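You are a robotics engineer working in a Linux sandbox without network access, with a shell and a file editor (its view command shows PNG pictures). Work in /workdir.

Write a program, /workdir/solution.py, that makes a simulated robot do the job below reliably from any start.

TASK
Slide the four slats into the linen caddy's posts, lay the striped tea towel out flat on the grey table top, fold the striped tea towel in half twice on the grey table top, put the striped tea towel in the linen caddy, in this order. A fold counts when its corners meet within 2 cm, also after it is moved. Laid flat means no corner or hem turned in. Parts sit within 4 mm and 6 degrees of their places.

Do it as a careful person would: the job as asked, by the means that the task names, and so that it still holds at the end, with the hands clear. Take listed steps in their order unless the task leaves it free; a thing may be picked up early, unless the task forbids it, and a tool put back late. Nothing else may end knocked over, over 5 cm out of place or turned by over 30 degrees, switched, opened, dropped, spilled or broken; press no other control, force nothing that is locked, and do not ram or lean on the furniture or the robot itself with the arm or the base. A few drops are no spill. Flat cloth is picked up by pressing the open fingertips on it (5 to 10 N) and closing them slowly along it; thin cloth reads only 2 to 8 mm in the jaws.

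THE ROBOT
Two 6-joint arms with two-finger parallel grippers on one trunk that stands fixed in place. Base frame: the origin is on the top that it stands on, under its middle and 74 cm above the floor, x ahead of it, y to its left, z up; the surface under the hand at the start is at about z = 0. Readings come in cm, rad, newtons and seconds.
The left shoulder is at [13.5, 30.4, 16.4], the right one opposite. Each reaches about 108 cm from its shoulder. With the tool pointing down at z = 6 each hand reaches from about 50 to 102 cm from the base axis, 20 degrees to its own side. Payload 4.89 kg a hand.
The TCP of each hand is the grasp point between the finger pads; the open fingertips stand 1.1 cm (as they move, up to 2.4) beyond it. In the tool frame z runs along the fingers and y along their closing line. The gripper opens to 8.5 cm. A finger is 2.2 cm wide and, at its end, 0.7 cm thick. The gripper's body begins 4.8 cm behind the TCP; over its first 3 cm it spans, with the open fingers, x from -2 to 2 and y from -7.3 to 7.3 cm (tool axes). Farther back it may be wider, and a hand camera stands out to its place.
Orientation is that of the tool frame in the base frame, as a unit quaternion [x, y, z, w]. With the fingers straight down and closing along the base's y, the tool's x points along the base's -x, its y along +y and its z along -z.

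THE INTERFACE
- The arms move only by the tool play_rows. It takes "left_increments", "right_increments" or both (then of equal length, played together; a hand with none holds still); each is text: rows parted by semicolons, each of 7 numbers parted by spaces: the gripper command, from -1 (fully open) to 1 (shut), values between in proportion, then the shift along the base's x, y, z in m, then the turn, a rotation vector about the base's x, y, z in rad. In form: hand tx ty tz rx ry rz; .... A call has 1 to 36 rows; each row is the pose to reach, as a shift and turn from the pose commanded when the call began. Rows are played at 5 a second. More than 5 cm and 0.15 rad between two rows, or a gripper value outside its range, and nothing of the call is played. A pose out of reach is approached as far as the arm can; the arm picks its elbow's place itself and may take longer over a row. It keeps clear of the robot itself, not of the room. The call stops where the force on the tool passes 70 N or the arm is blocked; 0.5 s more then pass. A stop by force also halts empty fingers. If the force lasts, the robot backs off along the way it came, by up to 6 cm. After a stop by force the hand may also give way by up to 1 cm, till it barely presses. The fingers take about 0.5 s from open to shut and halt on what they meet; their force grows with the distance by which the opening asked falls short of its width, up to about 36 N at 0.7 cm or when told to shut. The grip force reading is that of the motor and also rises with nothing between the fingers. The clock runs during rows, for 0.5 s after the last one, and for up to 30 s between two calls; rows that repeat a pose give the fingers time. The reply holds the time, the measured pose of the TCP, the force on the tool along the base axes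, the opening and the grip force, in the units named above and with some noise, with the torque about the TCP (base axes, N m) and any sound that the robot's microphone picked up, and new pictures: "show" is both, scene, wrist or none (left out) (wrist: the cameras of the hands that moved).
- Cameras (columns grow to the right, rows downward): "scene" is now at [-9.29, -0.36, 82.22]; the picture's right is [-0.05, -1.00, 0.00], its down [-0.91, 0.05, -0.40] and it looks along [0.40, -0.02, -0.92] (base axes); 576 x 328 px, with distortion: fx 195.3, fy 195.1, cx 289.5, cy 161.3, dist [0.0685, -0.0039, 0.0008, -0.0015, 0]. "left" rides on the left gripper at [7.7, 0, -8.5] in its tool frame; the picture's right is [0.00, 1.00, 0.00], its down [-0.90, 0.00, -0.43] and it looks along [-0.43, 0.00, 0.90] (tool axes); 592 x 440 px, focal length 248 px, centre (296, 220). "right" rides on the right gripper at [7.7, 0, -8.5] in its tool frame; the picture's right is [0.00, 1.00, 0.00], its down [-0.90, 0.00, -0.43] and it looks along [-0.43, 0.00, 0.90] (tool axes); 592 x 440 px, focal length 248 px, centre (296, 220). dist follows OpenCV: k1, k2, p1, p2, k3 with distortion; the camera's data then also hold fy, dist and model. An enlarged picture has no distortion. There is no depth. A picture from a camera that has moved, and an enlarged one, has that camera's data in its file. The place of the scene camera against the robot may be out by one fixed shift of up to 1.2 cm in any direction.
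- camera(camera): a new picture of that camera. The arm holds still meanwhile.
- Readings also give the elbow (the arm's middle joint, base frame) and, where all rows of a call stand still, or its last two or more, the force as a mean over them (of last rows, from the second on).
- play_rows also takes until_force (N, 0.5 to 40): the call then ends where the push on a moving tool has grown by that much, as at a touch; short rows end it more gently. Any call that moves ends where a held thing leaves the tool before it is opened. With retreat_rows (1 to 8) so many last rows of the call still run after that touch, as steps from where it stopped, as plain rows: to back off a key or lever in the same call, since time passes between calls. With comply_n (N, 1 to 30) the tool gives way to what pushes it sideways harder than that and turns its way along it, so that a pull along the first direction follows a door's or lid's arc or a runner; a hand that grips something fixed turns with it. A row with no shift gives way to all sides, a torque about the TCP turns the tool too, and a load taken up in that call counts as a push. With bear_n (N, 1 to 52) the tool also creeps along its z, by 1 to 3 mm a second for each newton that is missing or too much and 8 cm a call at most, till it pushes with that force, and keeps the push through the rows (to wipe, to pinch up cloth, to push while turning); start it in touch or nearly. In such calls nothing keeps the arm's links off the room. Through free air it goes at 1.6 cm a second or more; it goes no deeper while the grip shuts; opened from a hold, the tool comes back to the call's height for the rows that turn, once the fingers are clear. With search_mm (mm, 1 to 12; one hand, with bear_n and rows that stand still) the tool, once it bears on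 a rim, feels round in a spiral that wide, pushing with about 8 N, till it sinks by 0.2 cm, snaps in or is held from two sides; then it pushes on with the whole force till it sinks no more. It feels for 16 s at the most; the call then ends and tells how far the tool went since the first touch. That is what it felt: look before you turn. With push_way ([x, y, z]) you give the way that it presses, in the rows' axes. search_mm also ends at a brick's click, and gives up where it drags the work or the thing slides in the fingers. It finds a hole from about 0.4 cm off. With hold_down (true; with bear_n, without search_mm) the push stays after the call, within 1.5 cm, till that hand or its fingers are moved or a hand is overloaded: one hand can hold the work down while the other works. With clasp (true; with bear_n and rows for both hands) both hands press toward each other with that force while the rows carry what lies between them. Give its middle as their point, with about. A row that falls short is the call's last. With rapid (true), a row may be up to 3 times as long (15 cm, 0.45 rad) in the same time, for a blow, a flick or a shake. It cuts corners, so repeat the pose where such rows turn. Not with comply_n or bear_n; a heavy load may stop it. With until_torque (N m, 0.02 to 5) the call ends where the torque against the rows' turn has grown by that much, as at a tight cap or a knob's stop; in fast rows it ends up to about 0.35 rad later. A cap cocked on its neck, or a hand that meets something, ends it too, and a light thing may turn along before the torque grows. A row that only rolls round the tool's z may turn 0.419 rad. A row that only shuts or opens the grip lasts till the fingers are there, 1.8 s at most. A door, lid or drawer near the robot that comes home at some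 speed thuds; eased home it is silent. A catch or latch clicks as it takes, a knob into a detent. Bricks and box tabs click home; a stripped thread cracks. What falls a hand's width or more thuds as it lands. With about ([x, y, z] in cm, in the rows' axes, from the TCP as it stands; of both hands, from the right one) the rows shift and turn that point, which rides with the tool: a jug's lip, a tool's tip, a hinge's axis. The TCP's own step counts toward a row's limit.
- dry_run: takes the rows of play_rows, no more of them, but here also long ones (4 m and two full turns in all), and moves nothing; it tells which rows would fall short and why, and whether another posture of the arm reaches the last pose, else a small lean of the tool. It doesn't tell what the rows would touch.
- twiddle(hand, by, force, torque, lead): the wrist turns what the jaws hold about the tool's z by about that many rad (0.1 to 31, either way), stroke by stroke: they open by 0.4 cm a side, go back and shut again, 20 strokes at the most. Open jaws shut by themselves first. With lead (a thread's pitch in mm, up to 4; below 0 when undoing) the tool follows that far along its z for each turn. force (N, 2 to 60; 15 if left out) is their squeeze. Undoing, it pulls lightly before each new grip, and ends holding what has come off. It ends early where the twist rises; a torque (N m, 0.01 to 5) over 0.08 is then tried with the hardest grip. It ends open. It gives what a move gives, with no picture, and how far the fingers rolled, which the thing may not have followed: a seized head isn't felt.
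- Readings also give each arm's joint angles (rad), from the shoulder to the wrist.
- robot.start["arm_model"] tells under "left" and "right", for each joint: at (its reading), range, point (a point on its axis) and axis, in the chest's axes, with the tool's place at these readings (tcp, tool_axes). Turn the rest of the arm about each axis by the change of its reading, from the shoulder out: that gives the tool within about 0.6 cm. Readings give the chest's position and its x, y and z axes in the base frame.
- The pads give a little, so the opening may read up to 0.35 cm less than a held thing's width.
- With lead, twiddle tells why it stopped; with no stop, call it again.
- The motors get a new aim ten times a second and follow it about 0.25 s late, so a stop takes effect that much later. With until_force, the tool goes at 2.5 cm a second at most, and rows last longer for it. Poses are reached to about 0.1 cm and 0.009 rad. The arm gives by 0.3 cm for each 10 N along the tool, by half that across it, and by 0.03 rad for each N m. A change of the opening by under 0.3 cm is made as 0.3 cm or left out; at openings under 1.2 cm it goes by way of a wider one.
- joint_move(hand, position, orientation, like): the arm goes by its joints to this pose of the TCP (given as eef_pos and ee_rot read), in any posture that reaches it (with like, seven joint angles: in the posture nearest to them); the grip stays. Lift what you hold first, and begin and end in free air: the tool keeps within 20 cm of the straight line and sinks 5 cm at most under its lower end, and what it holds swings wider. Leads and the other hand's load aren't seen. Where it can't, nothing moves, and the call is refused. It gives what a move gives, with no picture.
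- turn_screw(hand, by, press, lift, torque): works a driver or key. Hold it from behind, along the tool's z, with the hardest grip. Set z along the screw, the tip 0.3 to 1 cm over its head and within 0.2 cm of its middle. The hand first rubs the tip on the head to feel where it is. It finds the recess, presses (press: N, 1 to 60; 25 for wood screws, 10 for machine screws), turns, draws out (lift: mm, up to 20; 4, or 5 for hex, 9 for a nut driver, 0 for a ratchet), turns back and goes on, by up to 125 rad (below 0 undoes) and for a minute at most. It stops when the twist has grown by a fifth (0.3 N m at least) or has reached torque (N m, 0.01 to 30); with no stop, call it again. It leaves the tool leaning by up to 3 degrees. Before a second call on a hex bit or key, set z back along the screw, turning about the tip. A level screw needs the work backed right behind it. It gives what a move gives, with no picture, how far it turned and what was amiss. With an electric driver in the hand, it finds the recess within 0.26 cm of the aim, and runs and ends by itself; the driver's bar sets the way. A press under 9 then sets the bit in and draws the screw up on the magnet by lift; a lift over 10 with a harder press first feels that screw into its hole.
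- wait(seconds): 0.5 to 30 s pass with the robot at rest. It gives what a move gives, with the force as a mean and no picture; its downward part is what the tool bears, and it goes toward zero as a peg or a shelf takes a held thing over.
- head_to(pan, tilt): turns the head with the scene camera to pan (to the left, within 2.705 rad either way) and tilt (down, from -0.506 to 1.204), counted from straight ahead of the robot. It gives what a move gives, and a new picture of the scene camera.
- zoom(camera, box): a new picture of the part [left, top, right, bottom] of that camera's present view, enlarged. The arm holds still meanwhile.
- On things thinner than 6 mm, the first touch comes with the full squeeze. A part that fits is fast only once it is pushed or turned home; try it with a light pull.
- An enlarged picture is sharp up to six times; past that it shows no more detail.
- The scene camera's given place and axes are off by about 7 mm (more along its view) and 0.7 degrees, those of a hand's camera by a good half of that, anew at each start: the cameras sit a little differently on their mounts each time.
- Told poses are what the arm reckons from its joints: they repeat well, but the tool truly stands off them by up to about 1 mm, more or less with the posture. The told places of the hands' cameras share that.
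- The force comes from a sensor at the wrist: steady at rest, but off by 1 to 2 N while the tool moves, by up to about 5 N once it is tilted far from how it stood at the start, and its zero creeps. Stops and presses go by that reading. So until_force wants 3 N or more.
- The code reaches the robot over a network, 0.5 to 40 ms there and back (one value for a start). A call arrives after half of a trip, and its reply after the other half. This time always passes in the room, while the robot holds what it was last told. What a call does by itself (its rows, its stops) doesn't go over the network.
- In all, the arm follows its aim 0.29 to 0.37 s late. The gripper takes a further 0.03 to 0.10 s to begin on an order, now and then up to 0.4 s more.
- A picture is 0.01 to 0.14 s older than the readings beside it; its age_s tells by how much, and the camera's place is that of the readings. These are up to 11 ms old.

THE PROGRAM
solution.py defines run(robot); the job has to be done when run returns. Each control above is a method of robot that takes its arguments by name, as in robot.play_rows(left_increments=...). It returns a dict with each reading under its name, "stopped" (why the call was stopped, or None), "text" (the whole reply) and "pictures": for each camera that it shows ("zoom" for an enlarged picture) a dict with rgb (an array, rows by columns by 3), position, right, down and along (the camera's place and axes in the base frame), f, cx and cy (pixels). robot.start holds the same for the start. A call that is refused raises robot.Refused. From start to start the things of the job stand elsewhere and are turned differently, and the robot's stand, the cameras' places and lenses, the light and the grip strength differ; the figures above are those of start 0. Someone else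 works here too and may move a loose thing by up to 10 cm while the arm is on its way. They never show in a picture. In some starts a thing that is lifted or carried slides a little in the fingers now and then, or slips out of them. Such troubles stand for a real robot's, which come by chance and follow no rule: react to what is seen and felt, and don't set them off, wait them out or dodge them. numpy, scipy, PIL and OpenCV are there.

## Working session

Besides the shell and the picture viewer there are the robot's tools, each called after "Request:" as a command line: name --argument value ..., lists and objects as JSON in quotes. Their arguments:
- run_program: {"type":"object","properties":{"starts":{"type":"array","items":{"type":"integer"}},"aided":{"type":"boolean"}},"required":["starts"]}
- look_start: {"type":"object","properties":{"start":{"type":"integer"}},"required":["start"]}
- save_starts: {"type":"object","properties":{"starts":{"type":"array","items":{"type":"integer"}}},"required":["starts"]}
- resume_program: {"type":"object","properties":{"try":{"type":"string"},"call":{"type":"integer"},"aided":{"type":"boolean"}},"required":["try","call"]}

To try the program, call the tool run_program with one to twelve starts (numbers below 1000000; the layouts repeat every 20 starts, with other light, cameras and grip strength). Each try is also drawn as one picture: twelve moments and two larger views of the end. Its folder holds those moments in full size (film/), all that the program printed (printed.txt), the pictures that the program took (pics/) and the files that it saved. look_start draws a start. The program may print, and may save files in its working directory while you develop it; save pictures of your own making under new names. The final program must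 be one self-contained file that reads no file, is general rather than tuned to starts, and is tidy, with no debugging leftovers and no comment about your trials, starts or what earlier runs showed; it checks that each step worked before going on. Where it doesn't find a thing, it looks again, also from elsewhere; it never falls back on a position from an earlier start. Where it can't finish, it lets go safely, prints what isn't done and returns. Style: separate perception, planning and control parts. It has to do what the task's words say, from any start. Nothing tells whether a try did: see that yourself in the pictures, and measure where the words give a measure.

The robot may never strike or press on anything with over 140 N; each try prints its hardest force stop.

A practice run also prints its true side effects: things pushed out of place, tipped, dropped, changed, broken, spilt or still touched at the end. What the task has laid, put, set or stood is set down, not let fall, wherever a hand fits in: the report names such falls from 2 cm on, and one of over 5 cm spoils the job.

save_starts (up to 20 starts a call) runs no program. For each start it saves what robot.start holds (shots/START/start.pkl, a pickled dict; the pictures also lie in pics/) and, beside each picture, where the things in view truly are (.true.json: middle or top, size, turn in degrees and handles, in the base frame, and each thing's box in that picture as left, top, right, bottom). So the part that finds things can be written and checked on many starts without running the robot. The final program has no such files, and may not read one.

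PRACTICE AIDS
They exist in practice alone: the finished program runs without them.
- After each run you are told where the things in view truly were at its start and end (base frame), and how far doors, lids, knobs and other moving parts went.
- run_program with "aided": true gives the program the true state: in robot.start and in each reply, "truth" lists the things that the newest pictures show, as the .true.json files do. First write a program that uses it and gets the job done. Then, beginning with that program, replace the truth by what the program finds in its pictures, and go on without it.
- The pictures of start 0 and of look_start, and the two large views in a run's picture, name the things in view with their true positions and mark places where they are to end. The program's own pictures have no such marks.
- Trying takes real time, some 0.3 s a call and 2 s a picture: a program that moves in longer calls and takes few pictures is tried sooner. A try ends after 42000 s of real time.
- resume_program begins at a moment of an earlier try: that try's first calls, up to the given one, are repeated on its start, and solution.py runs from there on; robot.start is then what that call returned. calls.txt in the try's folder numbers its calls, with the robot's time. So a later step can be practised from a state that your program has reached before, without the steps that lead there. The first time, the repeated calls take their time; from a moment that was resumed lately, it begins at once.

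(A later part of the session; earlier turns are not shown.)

```bash
cd /workdir && cat src/72_slats.py src/52_slat_plans.py; cat dev/lib.py dev/looks.py dev/peeks.py dev/lg.sh; ls runs
```

```text
# ======================================================================================
# The job: the slats
# ======================================================================================

class SlatFitter:
    """Slides the slats into the posts with the left hand."""

    def __init__(self, arms, cameras, watch):
        self.arms, self.cameras, self.watch = arms, cameras, watch
        self.last_seen = None

    def fit_all(self):
        watch = self.watch
        for _ in range(16):
            watch.take_stock(self.last_seen)
            empty = {side: slot for side, slot in enumerate(slots(watch.caddy)) if side not in watch.filled}
            if not empty:
                return
            choices = [(slat, slat_grasp(slat, watch.beside(slat)), side) for slat in watch.loose
                       for side, slot in empty.items() if slat_length(slot) == slat_length(slat)]
            if not choices:
                raise Setback("a slat is not to be found")
            slat, grasp, side = min(choices, key=lambda choice: distance(choice[0].pose.place, watch.caddy.pose.place))
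            try:
                self.advance(slat, grasp, side)
            except Setback as setback:
                print(f"Trying a slat again: {setback}")
                self.let_go()
        raise Setback("a slat won't go into its posts")

    def advance(self, slat, grasp, side):
        """Bring a slat one step nearer: free it, lay it flat, stand it up or slide it in."""
        grasp = self.approach(slat, grasp)
        held = grasp.pose.inward(self.last_seen.place)
        if grasp.room < 0.0 and not grasp.by_faces:
            self.draw_clear(slat, grasp)
            return
        self.pick(slat, grasp)
        if grasp.by_faces:
            self.slide_in(slat, held, side)
        elif grasp.lean > 1.25 and self.arms.opening(LEFT) > SLAT_HEIGHT - 0.4:
            self.stand_up(held)
        else:
            self.set_on_floor(LEFT, held)

    def approach(self, slat, grasp):
        """Stop over the slat and make sure that it is still there."""
        others = self.watch.beside(slat)
        self.watch.loose = [other for other in self.watch.loose if other is not slat]
        self.last_seen = slat.pose
        self.arms.travel({LEFT: grasp.pose.shifted(12.0 * UP)}, width=grasp.width)
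        fit = fit_body([self.cameras.look(LEFT, slat.corners())], slat, ON_TABLE / 10, others, 6)
        if fit.agreement < 0.35:
            raise Setback("the slat has been moved")
        if grasp.lean > 0.1:
            return grasp
        self.last_seen = fit.body.pose
        return slat_grasp(fit.body, others)

    def pick(self, slat, grasp):
        arms = self.arms
        arms.move({LEFT: grasp.pose.nudged([0.0, 0.0, -4.5, 0.0, 0.0, 0.0])})
        if arms.push(LEFT, grasp.pose.place - arms.aims[LEFT].place, 5.0, step=0.5):
            if distance(arms.pose(LEFT).place, grasp.pose.place) > (1.5 if grasp.by_faces else 0.4):
                raise Setback("the fingers don't get round the slat")
            arms.shift([LEFT], 0.25 * UP)
        arms.grip([LEFT], 0.0)
        self.check_hold(LEFT)
        self.carry(LEFT, arms.aims[LEFT].shifted((CARRY_HEIGHT - slat.corners()[:, 2].min()) * UP))

    def holds(self, hand):
        return self.arms.widths[hand] == 0.0 and self.arms.opening(hand) > SLAT_THICKNESS / 2

    def check_hold(self, hand):
        if not self.holds(hand):
            raise Setback("the slat is not in the fingers")

    def carry(self, hand, *poses):
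        try:
            self.arms.move(*({hand: pose} for pose in poses), step=3.0)
        finally:
            self.last_seen = self.arms.pose(hand)
        self.check_hold(hand)

    def slide_in(self, slat, held, side):
        arms, watch = self.arms, self.watch
        home = holding_pose(LEFT, held, slots(watch.caddy)[side].pose, arms.aims[LEFT].yaw + np.pi)
        inward = unit(at_height(watch.caddy.pose.place - slots(watch.caddy)[side].pose.place))
        self.carry(LEFT, home.shifted(3.0 * inward + (CARRY_HEIGHT - CADDY_FLOOR) * UP))
        in_hand = slat.at(arms.pose(LEFT) * Pose(held, FINGERS_DOWN))
        view = self.cameras.look(LEFT, watch.surroundings())
        fit = fit_body([view], watch.caddy, ON_TABLE / 10, [in_hand, *watch.seated()], 5)
        if fit.agreement < 0.3 or distance(fit.body.pose.place, watch.caddy.pose.place) > 0.25:
            watch.measure()
            home = holding_pose(LEFT, held, slots(watch.caddy)[side].pose, home.yaw + np.pi)
        self.carry(LEFT, home.shifted((CARRY_HEIGHT - CADDY_FLOOR) * UP))
        self.find_grooves(home)
        arms.push(LEFT, (home.place[2] - 0.6 - arms.aims[LEFT].place[2]) * UP, 10.0, step=0.4)
        self.release(LEFT)
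        watch.filled.add(side)

    def find_grooves(self, home):
        """Lower the slat gently, a little to one side or the other until it enters both posts."""
        arms = self.arms
        rim = home.shifted((POST_TOP - CADDY_FLOOR) * UP)
        arms.push(LEFT, (rim.place[2] + 0.35 - arms.aims[LEFT].place[2]) * UP, 4.0)
        for along, across, turn in GROOVE_SEARCH:
            self.check_hold(LEFT)
            height = max(arms.aims[LEFT].place[2] + 0.15, rim.place[2] + 0.4)
            goal = raised(rim.nudged([along, across, 0.0, 0.0, 0.0, turn]), height)
            arms.move({LEFT: goal})
            arms.trim(LEFT, goal)
            if not arms.push(LEFT, (rim.place[2] - 1.2 - height) * UP, 3.5, step=0.2):
                return
            arms.shift([LEFT], 0.2 * UP)
        raise Setback("the slat doesn't enter the grooves")

    def release(self, hand):
        self.arms.grip([hand], min(self.arms.opening(hand) + SLAT_OPENING - SLAT_THICKNESS, FULL_OPENING))
        self.arms.move({hand: raised(self.arms.aims[hand], CLEAR_HEIGHT)}, step=3.0)

    def set_on_floor(self, hand, held):
        """Set a slat down slantwise in the middle of the caddy, where there is room all round it."""
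        spot = self.watch.caddy.pose * Pose((CARRY_HEIGHT + SLAT_HEIGHT / 2) * UP, spin(0.55))
        self.carry(hand, holding_pose(hand, held, spot, self.arms.aims[hand].yaw + np.pi))
        self.arms.push(hand, -(CARRY_HEIGHT + SLAT_HEIGHT / 2) * UP, 4.0, step=0.4)
        self.release(hand)

    def stand_up(self, held):
        """Pass a slat that is held flat to the right hand, which stands it on its edge."""
        arms = self.arms
        place = at_height(self.watch.caddy.pose.place, CARRY_HEIGHT + SLAT_HEIGHT / 2)
        giver, taker = handover_poses(place, held)
        self.carry(LEFT, giver)
        taken, taker = taker.inward(place), arms.pose(LEFT) * giver.inverse() * taker
        arms.move({RIGHT: taker.nudged([0.0, 0.0, -7.0, 0.0, 0.0, 0.0])}, width=SLAT_OPENING + 1.0)
        arms.push(RIGHT, taker.place - arms.aims[RIGHT].place, 5.0, step=0.5)
        arms.grip([RIGHT], 0.0)
        self.check_hold(RIGHT)
        arms.grip([LEFT], SLAT_HEIGHT + 1.5)
        arms.move({LEFT: arms.aims[LEFT].nudged([0.0, 0.0, -8.0, 0.0, 0.0, 0.0])}, {LEFT: OUT_OF_THE_WAY[LEFT]})
        self.set_on_floor(RIGHT, taken)

    def draw_clear(self, slat, grasp):
        """Slide a lying slat away from its neighbours with the fingertips."""
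        arms, others = self.arms, self.watch.beside(slat)
        ways = [side * at_height(left_of(direction(slat.pose.yaw))) for side in (-1, 1)]
        way = max(ways, key=lambda each: min(thing.gap([at_height(slat.pose.place + 4 * each, 4.0)]) for thing in others))
        arms.move({LEFT: Pose(slat.pose.place + (FINGERTIP + 3.0) * UP, grasp.pose.turn)}, width=0.5)
        arms.push(LEFT, -4.0 * UP, 4.0)
        arms.shift([LEFT], -0.1 * UP)
        arms.push(LEFT, 3.0 * way, 8.0)
        self.release(LEFT)

    def let_go(self):
        """After a setback: empty hands draw back, and a slat that is still held is set down."""
        arms = self.arms
        holder = next((hand for hand in HANDS if self.holds(hand)), None)
        for hand in set(HANDS) - {holder}:
            if arms.aims[hand].place[2] < 2 * CLEAR_HEIGHT:
                arms.grip([hand], max(arms.widths[hand], SLAT_OPENING))
                arms.move({hand: arms.aims[hand].nudged([0.0, 0.0, -8.0, 0.0, 0.0, 0.0])})
            if holder:
                arms.travel({hand: OUT_OF_THE_WAY[hand]})
        if holder:
            try:
                self.set_on_floor(holder, np.array([0.0, 0.0, SLAT_HEIGHT / 2 - SLAT_BITE]))
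            except Setback:
                self.release(holder)


# ======================================================================================
# Planning: the slats
# ======================================================================================

SLAT_OPENING = 2.2
SLAT_BITE = 1.1
CARRY_HEIGHT = POST_TOP + 1.8

# Shifts along and across a slat, and turns, with which it is offered to the grooves.
GROOVE_SEARCH = [(0, 0, 0), (0, 0.08, 0), (0, -0.08, 0), (0, 0, 0.006), (0, 0, -0.006),
                 (0.3, 0, 0), (-0.3, 0, 0), (0, 0.16, 0), (0, -0.16, 0)]


def slots(caddy):
    """The four slats as they are to sit."""
    x, y = POST_PLACE
    sides = [(LONG_SLAT, 0, -y, 0), (LONG_SLAT, 0, y, 0), (SHORT_SLAT, x, 0, np.pi / 2), (SHORT_SLAT, -x, 0, np.pi / 2)]
    return [slat_body(length, caddy.pose * Pose(np.array([*xy, SLAT_TOP - SLAT_HEIGHT / 2]), spin(yaw)))
            for length, *xy, yaw in sides]


def sits_in(slat, slot):
    """Whether a slat is within 3.5 mm and a few degrees of this place."""
    aligned = np.abs(np.diag((slot.pose.turn.inv() * slat.pose.turn).as_matrix())).min() > np.cos(0.07)
    return slat_length(slat) == slat_length(slot) and aligned and distance(slat.pose.place, slot.pose.place) < 0.35


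@dataclass(frozen=True)
class SlatGrasp:
    """A way to take a slat: lean is how far it is from standing, span the width between the jaws."""
    pose: Pose
    width: float
    span: float
    lean: float
    room: float

    @property
    def by_faces(self):
        return self.span == SLAT_THICKNESS


def slat_grasp(slat, obstacles):
    """Take a standing slat by its faces and a fallen one by its edges, where the fingers have room."""
    along, _, upward = slat.pose.turn.as_matrix().T
    upward = upward if upward[2] > 0 else -upward
    along = along * np.sign(along[:2] @ direction(easier_yaw(LEFT, slat.pose.place, heading(along))))
    over = unit(UP - along[2] * along)
    lean = float(np.arccos(min(upward @ over, 1.0)))
    if lean < 0.45:
        over, span, width, rise = upward, SLAT_THICKNESS, SLAT_OPENING, SLAT_HEIGHT / 2 - SLAT_BITE
    else:
        span = SLAT_HEIGHT * np.sin(lean) + SLAT_THICKNESS * np.cos(lean)
        lower_corner = (SLAT_THICKNESS * np.sin(lean) - SLAT_HEIGHT * np.cos(lean)) / 2
        width, rise = span + 1.1, lower_corner - 0.45 + tip_reach(span)
    turn = Rotation.from_matrix(np.column_stack([-along, np.cross(over, along), -over]))
    grasps = []
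    for offset in (0, 2, -2, 4, -4, 6, -6, 8, -8):
        pose = Pose(slat.pose.place + offset * along + rise * over, turn)
        room = min(thing.gap(pose.outward(finger_skin(width))) for thing in obstacles)
        grasps.append(SlatGrasp(pose, width, span, lean, min(room, 0.2)))
    return max(grasps, key=lambda grasp: grasp.room)


def holding_pose(hand, held, goal, near):
    """The hand's pose, with the fingers down, that puts the middle of a held slat at the goal."""
    yaw = near + wrap(goal.yaw - near, np.pi)
    if abs(wrist_angle(hand, goal.place, yaw)) > WRIST_RANGE - 0.3:
        yaw += np.pi
    pose = hand_pose(goal.place, yaw)
    return pose.shifted(-pose.turn.apply(held))


def handover_poses(place, held):
    """The hands lean apart, so that the right one meets the edge of the slat that the left holds flat."""
    slat = Pose(place, Rotation.from_rotvec([np.pi / 4, 0.0, 0.0]))
    turn = slat.turn.inv() * FINGERS_DOWN
    aside = held[0] - 6.0 * (1 if held[0] > 0 else -1)
    taker = slat * hand_pose([aside, 0.0, SLAT_HEIGHT / 2 - SLAT_BITE + 0.5], 0.0)
    return Pose(place - turn.apply(held), turn), taker
import glob,pickle,json,sys,time,os
for _f in sorted(glob.glob('/workdir/src/*.py')): exec(compile(open(_f).read(),_f,'exec'),globals())
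from mont import mont
np.set_printoptions(precision=3,suppress=True,linewidth=170)
def snap(run,name): return View.of(pickle.load(open(f'/workdir/runs/{run}/snap_{name}.pkl','rb'))['pic'])
def truth0(s): return json.load(open(f'/workdir/shots/{s%20}/pics/000_scene.true.json'))['things']
def drawm(m,pose,s=2):
    im=cv2.resize(m.view.rgb[...,::-1],None,fx=s,fy=s,interpolation=cv2.INTER_CUBIC); e=m.errors(pose)
    for p,q,x in zip(m.view.pixels(pose.outward(m.points)),m.pixels,e):
        cv2.circle(im,tuple(np.round((p+.5)*s-.5).astype(int).tolist()),1,(255,0,0) if abs(x)<1 else (0,0,255),-1)
    return im
def rec(run,name): return pickle.load(open(f'/workdir/runs/{run}/snap_{int(name):03d}.pkl','rb'))
def tagged(run,tag):
    L=open(f'/workdir/runs/{run}/log.txt').read().split('\n')
    return ['%03d'%int(L[i-1].split()[0][1:]) for i,l in enumerate(L) if l.startswith(tag)]
def pics(run,pat=''):
    return ['%03d'%int(l.split()[0][1:]) for l in open(f'/workdir/runs/{run}/log.txt') if ' PIC ' in l and pat in l]
def u8(x,lo=0,hi=1): return np.clip((np.asarray(x,float)-lo)/(hi-lo)*255,0,255).astype(np.uint8)
def room_of(s):
    T=truth0(s); c=[t for t in T if t['name']=='linen caddy'][0]; tb=[t for t in T if 'table' in t['name']][0]
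    return Room(tb['top'][0]+39.5,tb['top'][1]-59.45,caddy_body(Pose(at_height(c['centre']),spin(np.radians(c['yaw']-90)))))
def draw_towel(v,room,truth=None,box=((-46,3),(-2,72)),scale=1.):
    rgb,seen=v.from_above(TOWEL_MAP,CLOTH_TOP); im=rgb[...,::-1].astype(np.uint8).copy(); im[~seen]=0; t=Towel.seen_in(v,room)
    px=lambda p: tuple(int(round(x)) for x in TOWEL_MAP.cells(p)[::-1])
    if t:
        cv2.polylines(im,[np.array([px(p) for p in t.outline])],True,(0,0,255),1)
        for c in t.corners:
            cv2.circle(im,px(c.place),4,(0,255,0) if c.is_true else (255,0,255),1)
            if c.score>0: cv2.line(im,px(c.place),px(c.place+5*c.score*c.hem),(0,200,0),2)
    for th in truth or []:
        for c in th.get('own_corners',[]): cv2.circle(im,px(c),2,(255,0,0),-1)
    a=TOWEL_MAP.cells([room.far+box[0][0],room.right+box[1][0]]).astype(int).clip(0); b=TOWEL_MAP.cells([room.far+box[0][1],room.right+box[1][1]]).astype(int)
    im=im[a[0]:b[0],a[1]:b[1]][::-1,::-1]
    return t,cv2.resize(im,None,fx=scale,fy=scale,interpolation=cv2.INTER_AREA)
import sys; sys.path.insert(0,'/workdir/dev')
from lib import *
import re
def corr(run):
    L=[l for l in open(f'/workdir/runs/{run}/log.txt') if l.startswith('CORR')]
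    return {l.split()[1]:np.array(l.split()[2:],float) for l in L}
if __name__=='__main__':
  scale=float(sys.argv[1]); rows=[]
  for run in sys.argv[2:]:
    run=os.path.basename(run); s=int(run.split('start')[1]); ims=[]
    for p in pics(run,'look/overview'):
        r=rec(run,p); t,im=draw_towel(View.of(r['pic']).remounted(corr(run).get(r['cam'],np.zeros(6))),room_of(s),r['truth'],scale=scale)
        im=np.ascontiguousarray(im); cv2.putText(im,f'{s}:{p}',(2,12),0,.4,(0,255,255)); ims.append(im)
    rows.append(ims)
  n=max(map(len,rows)); n=min(n,int(1600/rows[0][0].shape[1]))
  mont([im for r in rows for im in r+[r[0]*0]*(-len(r)%n)],n,'/workdir/v/a.png')
import sys; sys.path.insert(0,'/workdir/dev')
from lib import *
ims=[];names=[]
for a in sys.argv[3:]:
    run,lo,hi=a.split(':')
    for p in pics(run,sys.argv[2]):
        if int(lo)<=int(p)<=int(hi):
            im=rec(run,p)['pic']['rgb'][...,::-1]; w=1560//int(sys.argv[1]); ims.append(cv2.resize(im,(w,w*im.shape[0]//im.shape[1]),interpolation=cv2.INTER_AREA)); names.append(run.split('start')[1]+':'+p)
mont(ims,int(sys.argv[1]),'/workdir/v/a.png',1,names)
#!/bin/bash
# lg.sh run from to
awk -v a=$2 -v b=$3 '/^#/{n=substr($1,2)+0} n>=a&&n<=b' /workdir/runs/$1/log.txt | grep -v "peek" | sed 's/ T\[[^]]*\]//g; s/stopped in row//; s/the force on the tool changed.*//' | cut -c1-${4:-210}
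002_start0
003_start0
004_start1
005_start1
006_start1
007_start1
008_start1
009_start0
009_start13
009_start2
009_start3
009_start4
009_start5
009_start7
009_start9
010_start0
010_start13
010_start2
010_start3
010_start4
010_start5
010_start7
010_start9
011_start13
011_start2
011_start21
011_start26
011_start28
011_start30
011_start31
011_start32
011_start34
011_start35
011_start36
011_start4
012_start2
012_start21
012_start32
012_start35
012_start37
012_start38
012_start39
012_start4
013_start1
014_start0
014_start1
014_start2
014_start3
014_start4
014_start7
015_start0
015_start1
015_start12
015_start2
015_start3
015_start7
```

```bash
cd /workdir && python3 dev/looks.py 0.5 runs/015_start1 runs/015_start12 runs/015_start7 runs/015_start2 runs/015_start3 runs/015_start0; ls runs/015_start1 | head -30; dev/lg.sh 015_start1 25 95 | head -100
```

```text
calls.txt
film
film.png
log.txt
pics
printed.txt
snap_003.pkl
snap_006.pkl
snap_009.pkl
snap_012.pkl
snap_015.pkl
snap_018.pkl
snap_021.pkl
snap_024.pkl
snap_027.pkl
snap_030.pkl
snap_041.pkl
snap_060.pkl
snap_062.pkl
snap_067.pkl
snap_083.pkl
snap_084.pkl
snap_086.pkl
snap_087.pkl
snap_092.pkl
snap_100.pkl
snap_101.pkl
snap_103.pkl
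snap_104.pkl
snap_106.pkl
#25 t=39.0 go/calibrate/view_from/travel/move | l [47.96, 42.03, 30.02] y0.0 F[-0.2, 0.2, -0.3] op2.24 | r [61.36, 13.07, 29.66] y90.0 F[0.1, -0.2, -0.4] op2.16 
#26 t=40.0 go/calibrate/view_from/rest | l [47.95, 42.04, 30.02] y0.0 F[-0.3, 0.1, -0.5] op2.24 | r [61.36, 13.05, 29.69] y90.0 F[0.0, -0.3, -0.2] op2.16 
#27 PIC right go/calibrate/view_from/look ([[32.4, -29.8, 0.1], [35.9, -20.3, 0.1], [41.0, -20.1, 0.1], [53.1, -34.0, 0.1]], 0.21, 6.2)
CORR left 0.1855311370001148 0.6363435080982724 -0.09748756785998249 -0.00168070632743552 0.004189659541022817 -0.0069116379815663785
CORR right 0.19112100426210593 -0.241395678374685 0.28310448218549716 -0.0007959129251565775 0.00205269980932993 0.003400883933600777
#28 t=43.8 go/spread/look/overview/travel/move | l [47.96, 42.03, 30.01] y0.0 F[-0.4, 0.1, -0.3] op8.52 | r [49.27, -32.92, 44.46] y-0.1 F[0.3, 0.4, -0.2] op8.52 
#29 t=44.8 go/spread/look/overview/rest | l [47.96, 42.03, 30.01] y0.0 F[-0.3, 0.1, -0.4] op8.52 | r [49.29, -32.91, 44.46] y0.0 F[0.3, 0.4, -0.4] op8.52 
#30 PIC right go/spread/look/overview/look ([[32.4, -29.8, 0.1], [35.9, -20.3, 0.1], [41.0, -20.1, 0.1], [53.1, -34.0, 0.1]], 0.21, 6.2)
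  > find_room Room(67.142, -71.048, BP([46.42  8.08  0.  ] y0.83)[0. 0.]) (0.1s)
TOWEL  area 0.22 size [12.6  18.34 18.14 14.7 ] uneven 5.6 oblong [[35.6, -20.6], [47.7, -16.8], [53.3, -34.2], [35.2, -35.3]] [([53.2, -34.1], 0.95), ([36.1, -20.4], 1.04), ([33.1, -25.4], 0.41)]
  > hem_ends None (0.0s)
  > first_hold [right, Corner([36.14, -20.43], [0.88, -0.47], [-0.53, -0.85], 1.037, 0.959)] (0.0s)
#31 t=48.8 go/spread/find_hem/pinch/travel/move | r [36.75, -22.07, 3.96] y-27.9 F[0.1, 0.6, -0.2] op3.6 
#32 t=50.9 go/spread/find_hem/pinch/push | r [36.82, -22.06, 2.45] y-28.0 F[0.8, 0.0, 1.5] op3.64 STOP  8 (right hand): 
#33 t=55.6 go/spread/find_hem/pinch | r [36.71, -22.09, 2.64] y-28.2 F[-0.5, 0.2, 1.5] op0.24 
#34 t=56.5 go/spread/find_hem/pinch/shift/move | r [36.66, -22.12, 3.72] y-28.2 F[0.3, 0.5, -0.8] op0.24 
#35 t=62.6 go/spread/find_hem/trail/move | r [43.98, -9.84, 57.39] y89.8 F[0.0, 0.7, -0.9] op0.24 
#36 t=65.7 go/spread/find_hem/trail/shake | r [43.97, -9.87, 57.44] y89.8 F[0.2, 0.4, 0.0] op0.24 
#37 t=67.7 go/spread/find_hem/trail/shake/rest | l [47.96, 42.02, 29.99] y0.0 F[-0.2, 0.4, -0.2] op8.52 | r [44.01, -9.85, 57.44] y89.8 F[0.0, 0.2, 0.0] op0.24 
#38 t=73.4 go/spread/find_hem/trail/move | r [44.01, -63.85, 3.05] y89.8 F[0.5, 0.8, 0.3] op0.24 
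#39 t=77.3 go/spread/find_hem/look/overview/travel/move | l [49.23, -12.94, 44.39] y0.1 F[-0.1, 0.6, -0.2] op8.52 
#40 t=78.3 go/spread/find_hem/look/overview/rest | l [49.26, -12.9, 44.4] y0.1 F[-0.1, 0.7, -0.4] op8.52 | r [44.01, -63.83, 3.06] y89.8 F[0.6, 0.9, 0.2] op0.24 
#41 PIC left go/spread/find_hem/look/overview/look ([[46.4, -47.1, 0.1], [44.0, -65.8, 0.6], [45.1, -32.7, 0.1], [54.0, -17.1, 0.4]], 0.47, 3.7)
TOWEL  area 0.51 size [13.78 54.25  1.15 51.59] uneven 6.6 oblong [[40.4, -18.9], [54.0, -17.2], [44.5, -70.6], [43.4, -70.5]] [([54.0, -17.5], 1.05)]
  > next_hold Corner([54.04, -17.46], [-0.13, -0.99], [-0.99, 0.15], 1.055, 0.988) (0.0s)
#42 t=83.2 go/spread/find_hem/pinch/travel/move | l [52.65, -18.6, 3.95] y-97.9 F[0.0, 0.2, 0.1] op3.64 
#43 t=85.3 go/spread/find_hem/pinch/push | l [52.65, -18.6, 2.47] y-97.9 F[-0.2, 0.3, 1.3] op3.64 STOP  8 (left hand): 
#44 t=88.0 go/spread/find_hem/pinch | l [52.66, -18.59, 2.6] y-97.7 F[0.6, 1.0, 5.9] op0.2 
#45 t=88.9 go/spread/find_hem/pinch/shift/move | l [52.63, -18.59, 3.68] y-97.9 F[-0.1, 0.5, -0.1] op0.2 
#46 t=93.2 go/spread/find_hem/lay_out/move | l [48.93, -9.2, 38.43] y-90.2 F[0.2, 0.2, -0.6] op0.2 | r [48.97, -54.22, 38.44] y89.8 F[0.5, 0.4, -0.7] op0.24 
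#47 t=94.2 go/spread/find_hem/lay_out/rest | l [48.94, -9.22, 38.41] y-90.2 F[0.0, 0.0, -0.8] op0.2 | r [48.97, -54.23, 38.43] y89.8 F[0.2, 0.1, -0.8] op0.24 
#48 t=95.2 go/spread/find_hem/lay_out/move | l [48.94, -9.22, 38.42] y-90.3 F[0.0, 0.0, -0.7] op0.2 | r [48.94, -55.44, 38.45] y89.8 F[0.5, 1.1, 0.1] op0.24 
#49 t=96.0 go/spread/find_hem/lay_out/move | l [48.94, -9.22, 38.42] y-90.3 F[0.1, 0.0, -0.8] op0.2 | r [49.03, -56.62, 38.43] y89.8 F[0.8, 1.2, -0.5] op0.24 
#50 t=97.0 go/spread/find_hem/lay_out/move | l [48.94, -9.22, 38.42] y-90.2 F[0.1, -0.3, -0.7] op0.2 | r [48.97, -57.87, 38.4] y89.8 F[0.3, 0.8, -0.6] op0.24 
#51 t=97.8 go/spread/find_hem/lay_out/move | l [48.94, -9.23, 38.42] y-90.2 F[0.4, -0.5, -0.6] op0.2 | r [49.0, -59.03, 38.54] y89.8 F[0.2, 1.1, -0.7] op0.24 
#52 t=98.7 go/spread/find_hem/lay_out/move | l [48.94, -9.21, 38.41] y-90.2 F[0.1, -0.5, -0.9] op0.2 | r [48.98, -60.25, 38.49] y89.8 F[0.2, 1.1, -0.7] op0.24 
#53 t=99.6 go/spread/find_hem/lay_out/move | l [48.96, -9.16, 38.42] y-90.2 F[-0.3, -1.3, -0.4] op0.2 | r [48.99, -61.39, 38.47] y89.8 F[-0.2, 2.3, -0.4] op0.24 
#54 t=100.5 go/spread/find_hem/lay_out/move | l [48.94, -9.11, 38.42] y-90.2 F[0.0, -0.3, -0.6] op0.2 | r [48.97, -60.44, 38.45] y89.8 F[0.6, 1.1, -0.7] op0.24 
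#55 t=103.8 go/spread/find_hem/lay_out/shake | l [48.95, -9.1, 38.4] y-89.8 F[0.3, -0.4, 0.0] op0.2 | r [48.99, -60.42, 38.44] y89.9 F[-0.2, 1.4, -0.4] op0.24 
#56 t=105.8 go/spread/find_hem/lay_out/shake/rest | l [48.94, -9.11, 38.4] y-89.8 F[-0.3, -0.5, -0.3] op0.2 | r [48.99, -60.4, 38.43] y89.8 F[-0.4, 1.2, -0.2] op0.24 
#57 t=108.5 go/spread/find_hem/lay_out/move | l [68.91, -9.1, 34.61] y-89.8 F[-0.5, -0.8, -0.3] op0.2 | r [69.6, -60.46, 34.53] y89.9 F[0.4, 1.2, 0.0] op0.24 
  NOTE left hand out of reach, approached as far as the arm can: row 10 (row 10: joint 3 at its end (1 is at the shoulder); short by 0.7 cm and 0.0 rad)
#58 t=109.5 go/spread/find_hem/lay_out/rest | l [68.9, -9.11, 34.58] y-89.8 F[-0.3, -0.6, -0.3] op0.2 | r [69.57, -60.47, 34.55] y89.9 F[0.3, 0.9, 0.0] op0.24 
#59 t=115.8 go/spread/find_hem/lay_out/move | l [32.48, -9.15, 2.94] y-89.8 F[0.5, -1.0, 0.9] op0.24 | r [31.94, -60.43, 3.08] y89.9 F[0.5, 1.9, 0.4] op0.24 
  > lay_out 52.324 (0.1s)
#61 t=116.9 go/spread/find_hem/release/grip | r [31.95, -60.43, 3.08] y89.9 F[0.2, 0.9, 0.2] op3.64 
#63 t=117.8 go/spread/find_hem/release/release/grip | r [31.95, -60.43, 3.08] y89.9 F[0.3, 0.8, 0.2] op3.64 
#64 t=119.9 go/spread/find_hem/release/release/move | r [27.97, -60.43, 6.24] y89.9 F[0.2, 0.6, -0.5] op3.64 
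#65 t=124.2 go/spread/find_hem/look/overview/travel/move | r [48.77, -32.87, 44.59] y-0.1 F[-0.3, -0.6, -0.7] op8.52 
#66 t=125.2 go/spread/find_hem/look/overview/rest | l [32.48, -9.13, 2.94] y-89.8 F[0.3, 0.0, 1.0] op0.2 | r [48.78, -32.88, 44.58] y-0.1 F[-0.5, -1.1, -0.9] op8.52 
#67 PIC right go/spread/find_hem/look/overview/look ([[54.3, -45.0, 0.1], [28.3, -57.7, 0.1], [55.4, -23.0, 0.1], [33.7, -9.4, 0.2]], 0.57, 2.6)
TOWEL  area 0.61 size [27.47 22.62 29.41 50.24] uneven 6.2 oblong [[32.1, -8.4], [55.5, -22.8], [54.3, -45.4], [27.9, -58.4]] [([54.4, -45.1], 1.05), ([55.4, -23.1], 1.02)]
  > next_hold Corner([54.36, -45.1], [-0.37, 0.93], [-0.88, -0.47], 1.051, 1.000) (0.0s)
#68 t=130.4 go/spread/find_hem/pinch/travel/move | r [52.26, -44.28, 4.12] y111.5 F[0.3, 0.5, 0.3] op3.64 
#69 t=132.6 go/spread/find_hem/pinch/push | r [52.25, -44.28, 2.48] y111.3 F[-0.4, 1.0, 2.1] op3.64 STOP  8 (right hand): 
#70 t=135.1 go/spread/find_hem/pinch | r [52.26, -44.31, 2.58] y111.4 F[0.7, 0.7, 7.7] op0.24 
#71 t=136.0 go/spread/find_hem/pinch/shift/move | r [52.25, -44.3, 3.71] y111.4 F[0.0, 0.0, -0.8] op0.24 
#72 t=140.5 go/spread/find_hem/lay_out/move | l [49.04, -10.52, 38.38] y-89.8 F[-0.3, 0.2, -0.6] op0.2 | r [48.44, -50.08, 38.43] y89.8 F[0.6, 0.9, -1.1] op0.24 
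#73 t=141.5 go/spread/find_hem/lay_out/rest | l [48.99, -10.52, 38.42] y-89.8 F[0.1, 0.0, -0.8] op0.2 | r [48.46, -50.1, 38.39] y89.8 F[0.7, 0.8, -0.9] op0.24 
#74 t=142.4 go/spread/find_hem/lay_out/move | l [48.94, -9.96, 38.44] y-89.8 F[0.0, 0.3, -0.7] op0.2 | r [48.46, -50.7, 38.41] y89.8 F[0.7, 0.6, -0.5] op0.24 
#75 t=143.3 go/spread/find_hem/lay_out/move | l [48.99, -9.34, 38.39] y-89.8 F[-0.2, -0.1, -0.4] op0.2 | r [48.5, -51.31, 38.39] y89.8 F[0.1, 1.3, -0.4] op0.24 
#76 t=144.2 go/spread/find_hem/lay_out/move | l [49.04, -9.21, 38.39] y-89.8 F[-0.6, -2.3, -0.1] op0.2 | r [48.45, -52.27, 38.38] y89.8 F[0.6, 3.1, -0.6] op0.24 
#77 t=145.1 go/spread/find_hem/lay_out/move | l [49.0, -9.27, 38.39] y-89.8 F[-0.3, 0.4, -0.6] op0.2 | r [48.47, -51.4, 38.45] y89.8 F[0.6, 0.3, -0.2] op0.24 
#78 t=149.1 go/spread/find_hem/lay_out/shake | l [48.98, -9.24, 38.44] y-89.8 F[-0.5, 0.1, -0.6] op0.2 | r [48.38, -51.44, 38.45] y89.8 F[0.0, 1.4, -0.7] op0.24 
#79 t=151.1 go/spread/find_hem/lay_out/shake/rest | l [48.98, -9.24, 38.44] y-89.8 F[-0.3, 0.0, -0.3] op0.2 | r [48.4, -51.43, 38.42] y89.8 F[0.1, 1.4, -0.5] op0.24 
#80 t=153.8 go/spread/find_hem/lay_out/move | l [68.94, -9.2, 34.59] y-89.8 F[-0.4, 0.0, -0.3] op0.2 | r [69.0, -51.46, 34.48] y89.8 F[-0.3, 0.4, -0.1] op0.24 
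  NOTE left hand out of reach, approached as far as the arm can: row 10 (row 10: joint 3 at its end (1 is at the shoulder); short by 0.7 cm and 0.0 rad)
#81 t=154.8 go/spread/find_hem/lay_out/rest | l [68.92, -9.2, 34.59] y-89.8 F[-0.1, 0.1, -0.5] op0.2 | r [68.98, -51.47, 34.51] y89.8 F[-0.3, 0.5, 0.3] op0.24 
#82 t=162.1 go/spread/find_hem/lay_out/move | l [32.5, -9.31, 2.94] y-90.0 F[0.8, -0.2, 0.7] op0.2 | r [32.6, -51.41, 3.0] y90.0 F[0.4, 0.1, 0.2] op0.24 
  > lay_out 43.182 (0.1s)
#85 t=163.4 go/spread/release/grip | l [32.5, -9.31, 2.93] y-90.0 F[0.0, 0.2, 0.0] op3.6 | r [32.59, -51.41, 3.0] y90.0 F[0.1, 0.2, -0.2] op3.64 
#88 t=164.3 go/spread/release/release/grip | l [32.5, -9.31, 2.93] y-90.0 F[0.5, 0.2, 0.1] op3.6 | r [32.59, -51.41, 3.0] y90.0 F[0.2, 0.4, -0.2] op3.64 
#89 t=166.4 go/spread/release/release/move | l [28.5, -9.26, 6.11] y-90.0 F[0.0, 0.2, -0.2] op3.6 | r [28.56, -51.41, 6.21] y90.0 F[0.4, 1.1, 0.2] op3.64 
#90 t=170.9 go/spread/look/overview/travel/move | l [47.94, 42.02, 29.95] y-0.1 F[-0.5, 0.2, -0.3] op8.48 | r [49.37, -32.87, 44.46] y0.1 F[0.2, 0.2, -0.9] op8.52 
#91 t=171.9 go/spread/look/overview/rest | l [47.95, 41.99, 29.95] y-0.2 F[-0.4, 0.3, -0.6] op8.48 | r [49.37, -32.83, 44.45] y0.1 F[-0.2, 0.0, -1.1] op8.52 
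#92 PIC right go/spread/look/overview/look ([[30.5, -52.8, 1.6], [60.6, -53.3, 1.2], [60.6, -7.5, 0.1], [30.2, -8.7, 1.9]], 0.99, 1.9)
TOWEL  area 1.07 size [31.   46.4  31.01 45.37] uneven 1.5 oblong [[29.7, -8.0], [60.7, -7.5], [61.1, -53.9], [30.1, -53.4]] [([30.2, -53.3], 1.02), ([61.0, -53.8], 1.0), ([60.6, -7.6], 0.98), ([29.8, -8.2], 0.
STAGE flat
#93 t=178.9 go/fold_length/pinch/travel/move | l [59.43, -8.68, 3.92] y-178.7 F[-0.3, 0.0, -0.1] op3.55 | r [31.09, -9.17, 4.01] y1.0 F[0.1, 0.6, 0.4] op3.6 
#94 t=181.0 go/fold_length/pinch/push | l [59.41, -8.71, 2.5] y-178.9 F[-0.6, 0.7, 1.4] op3.55 STOP  8 (left hand): 
#95 t=183.1 go/fold_length/pinch/push | r [31.06, -9.18, 2.48] y1.0 F[0.7, 0.6, 1.7] op3.6 STOP  8 (right hand): 
```

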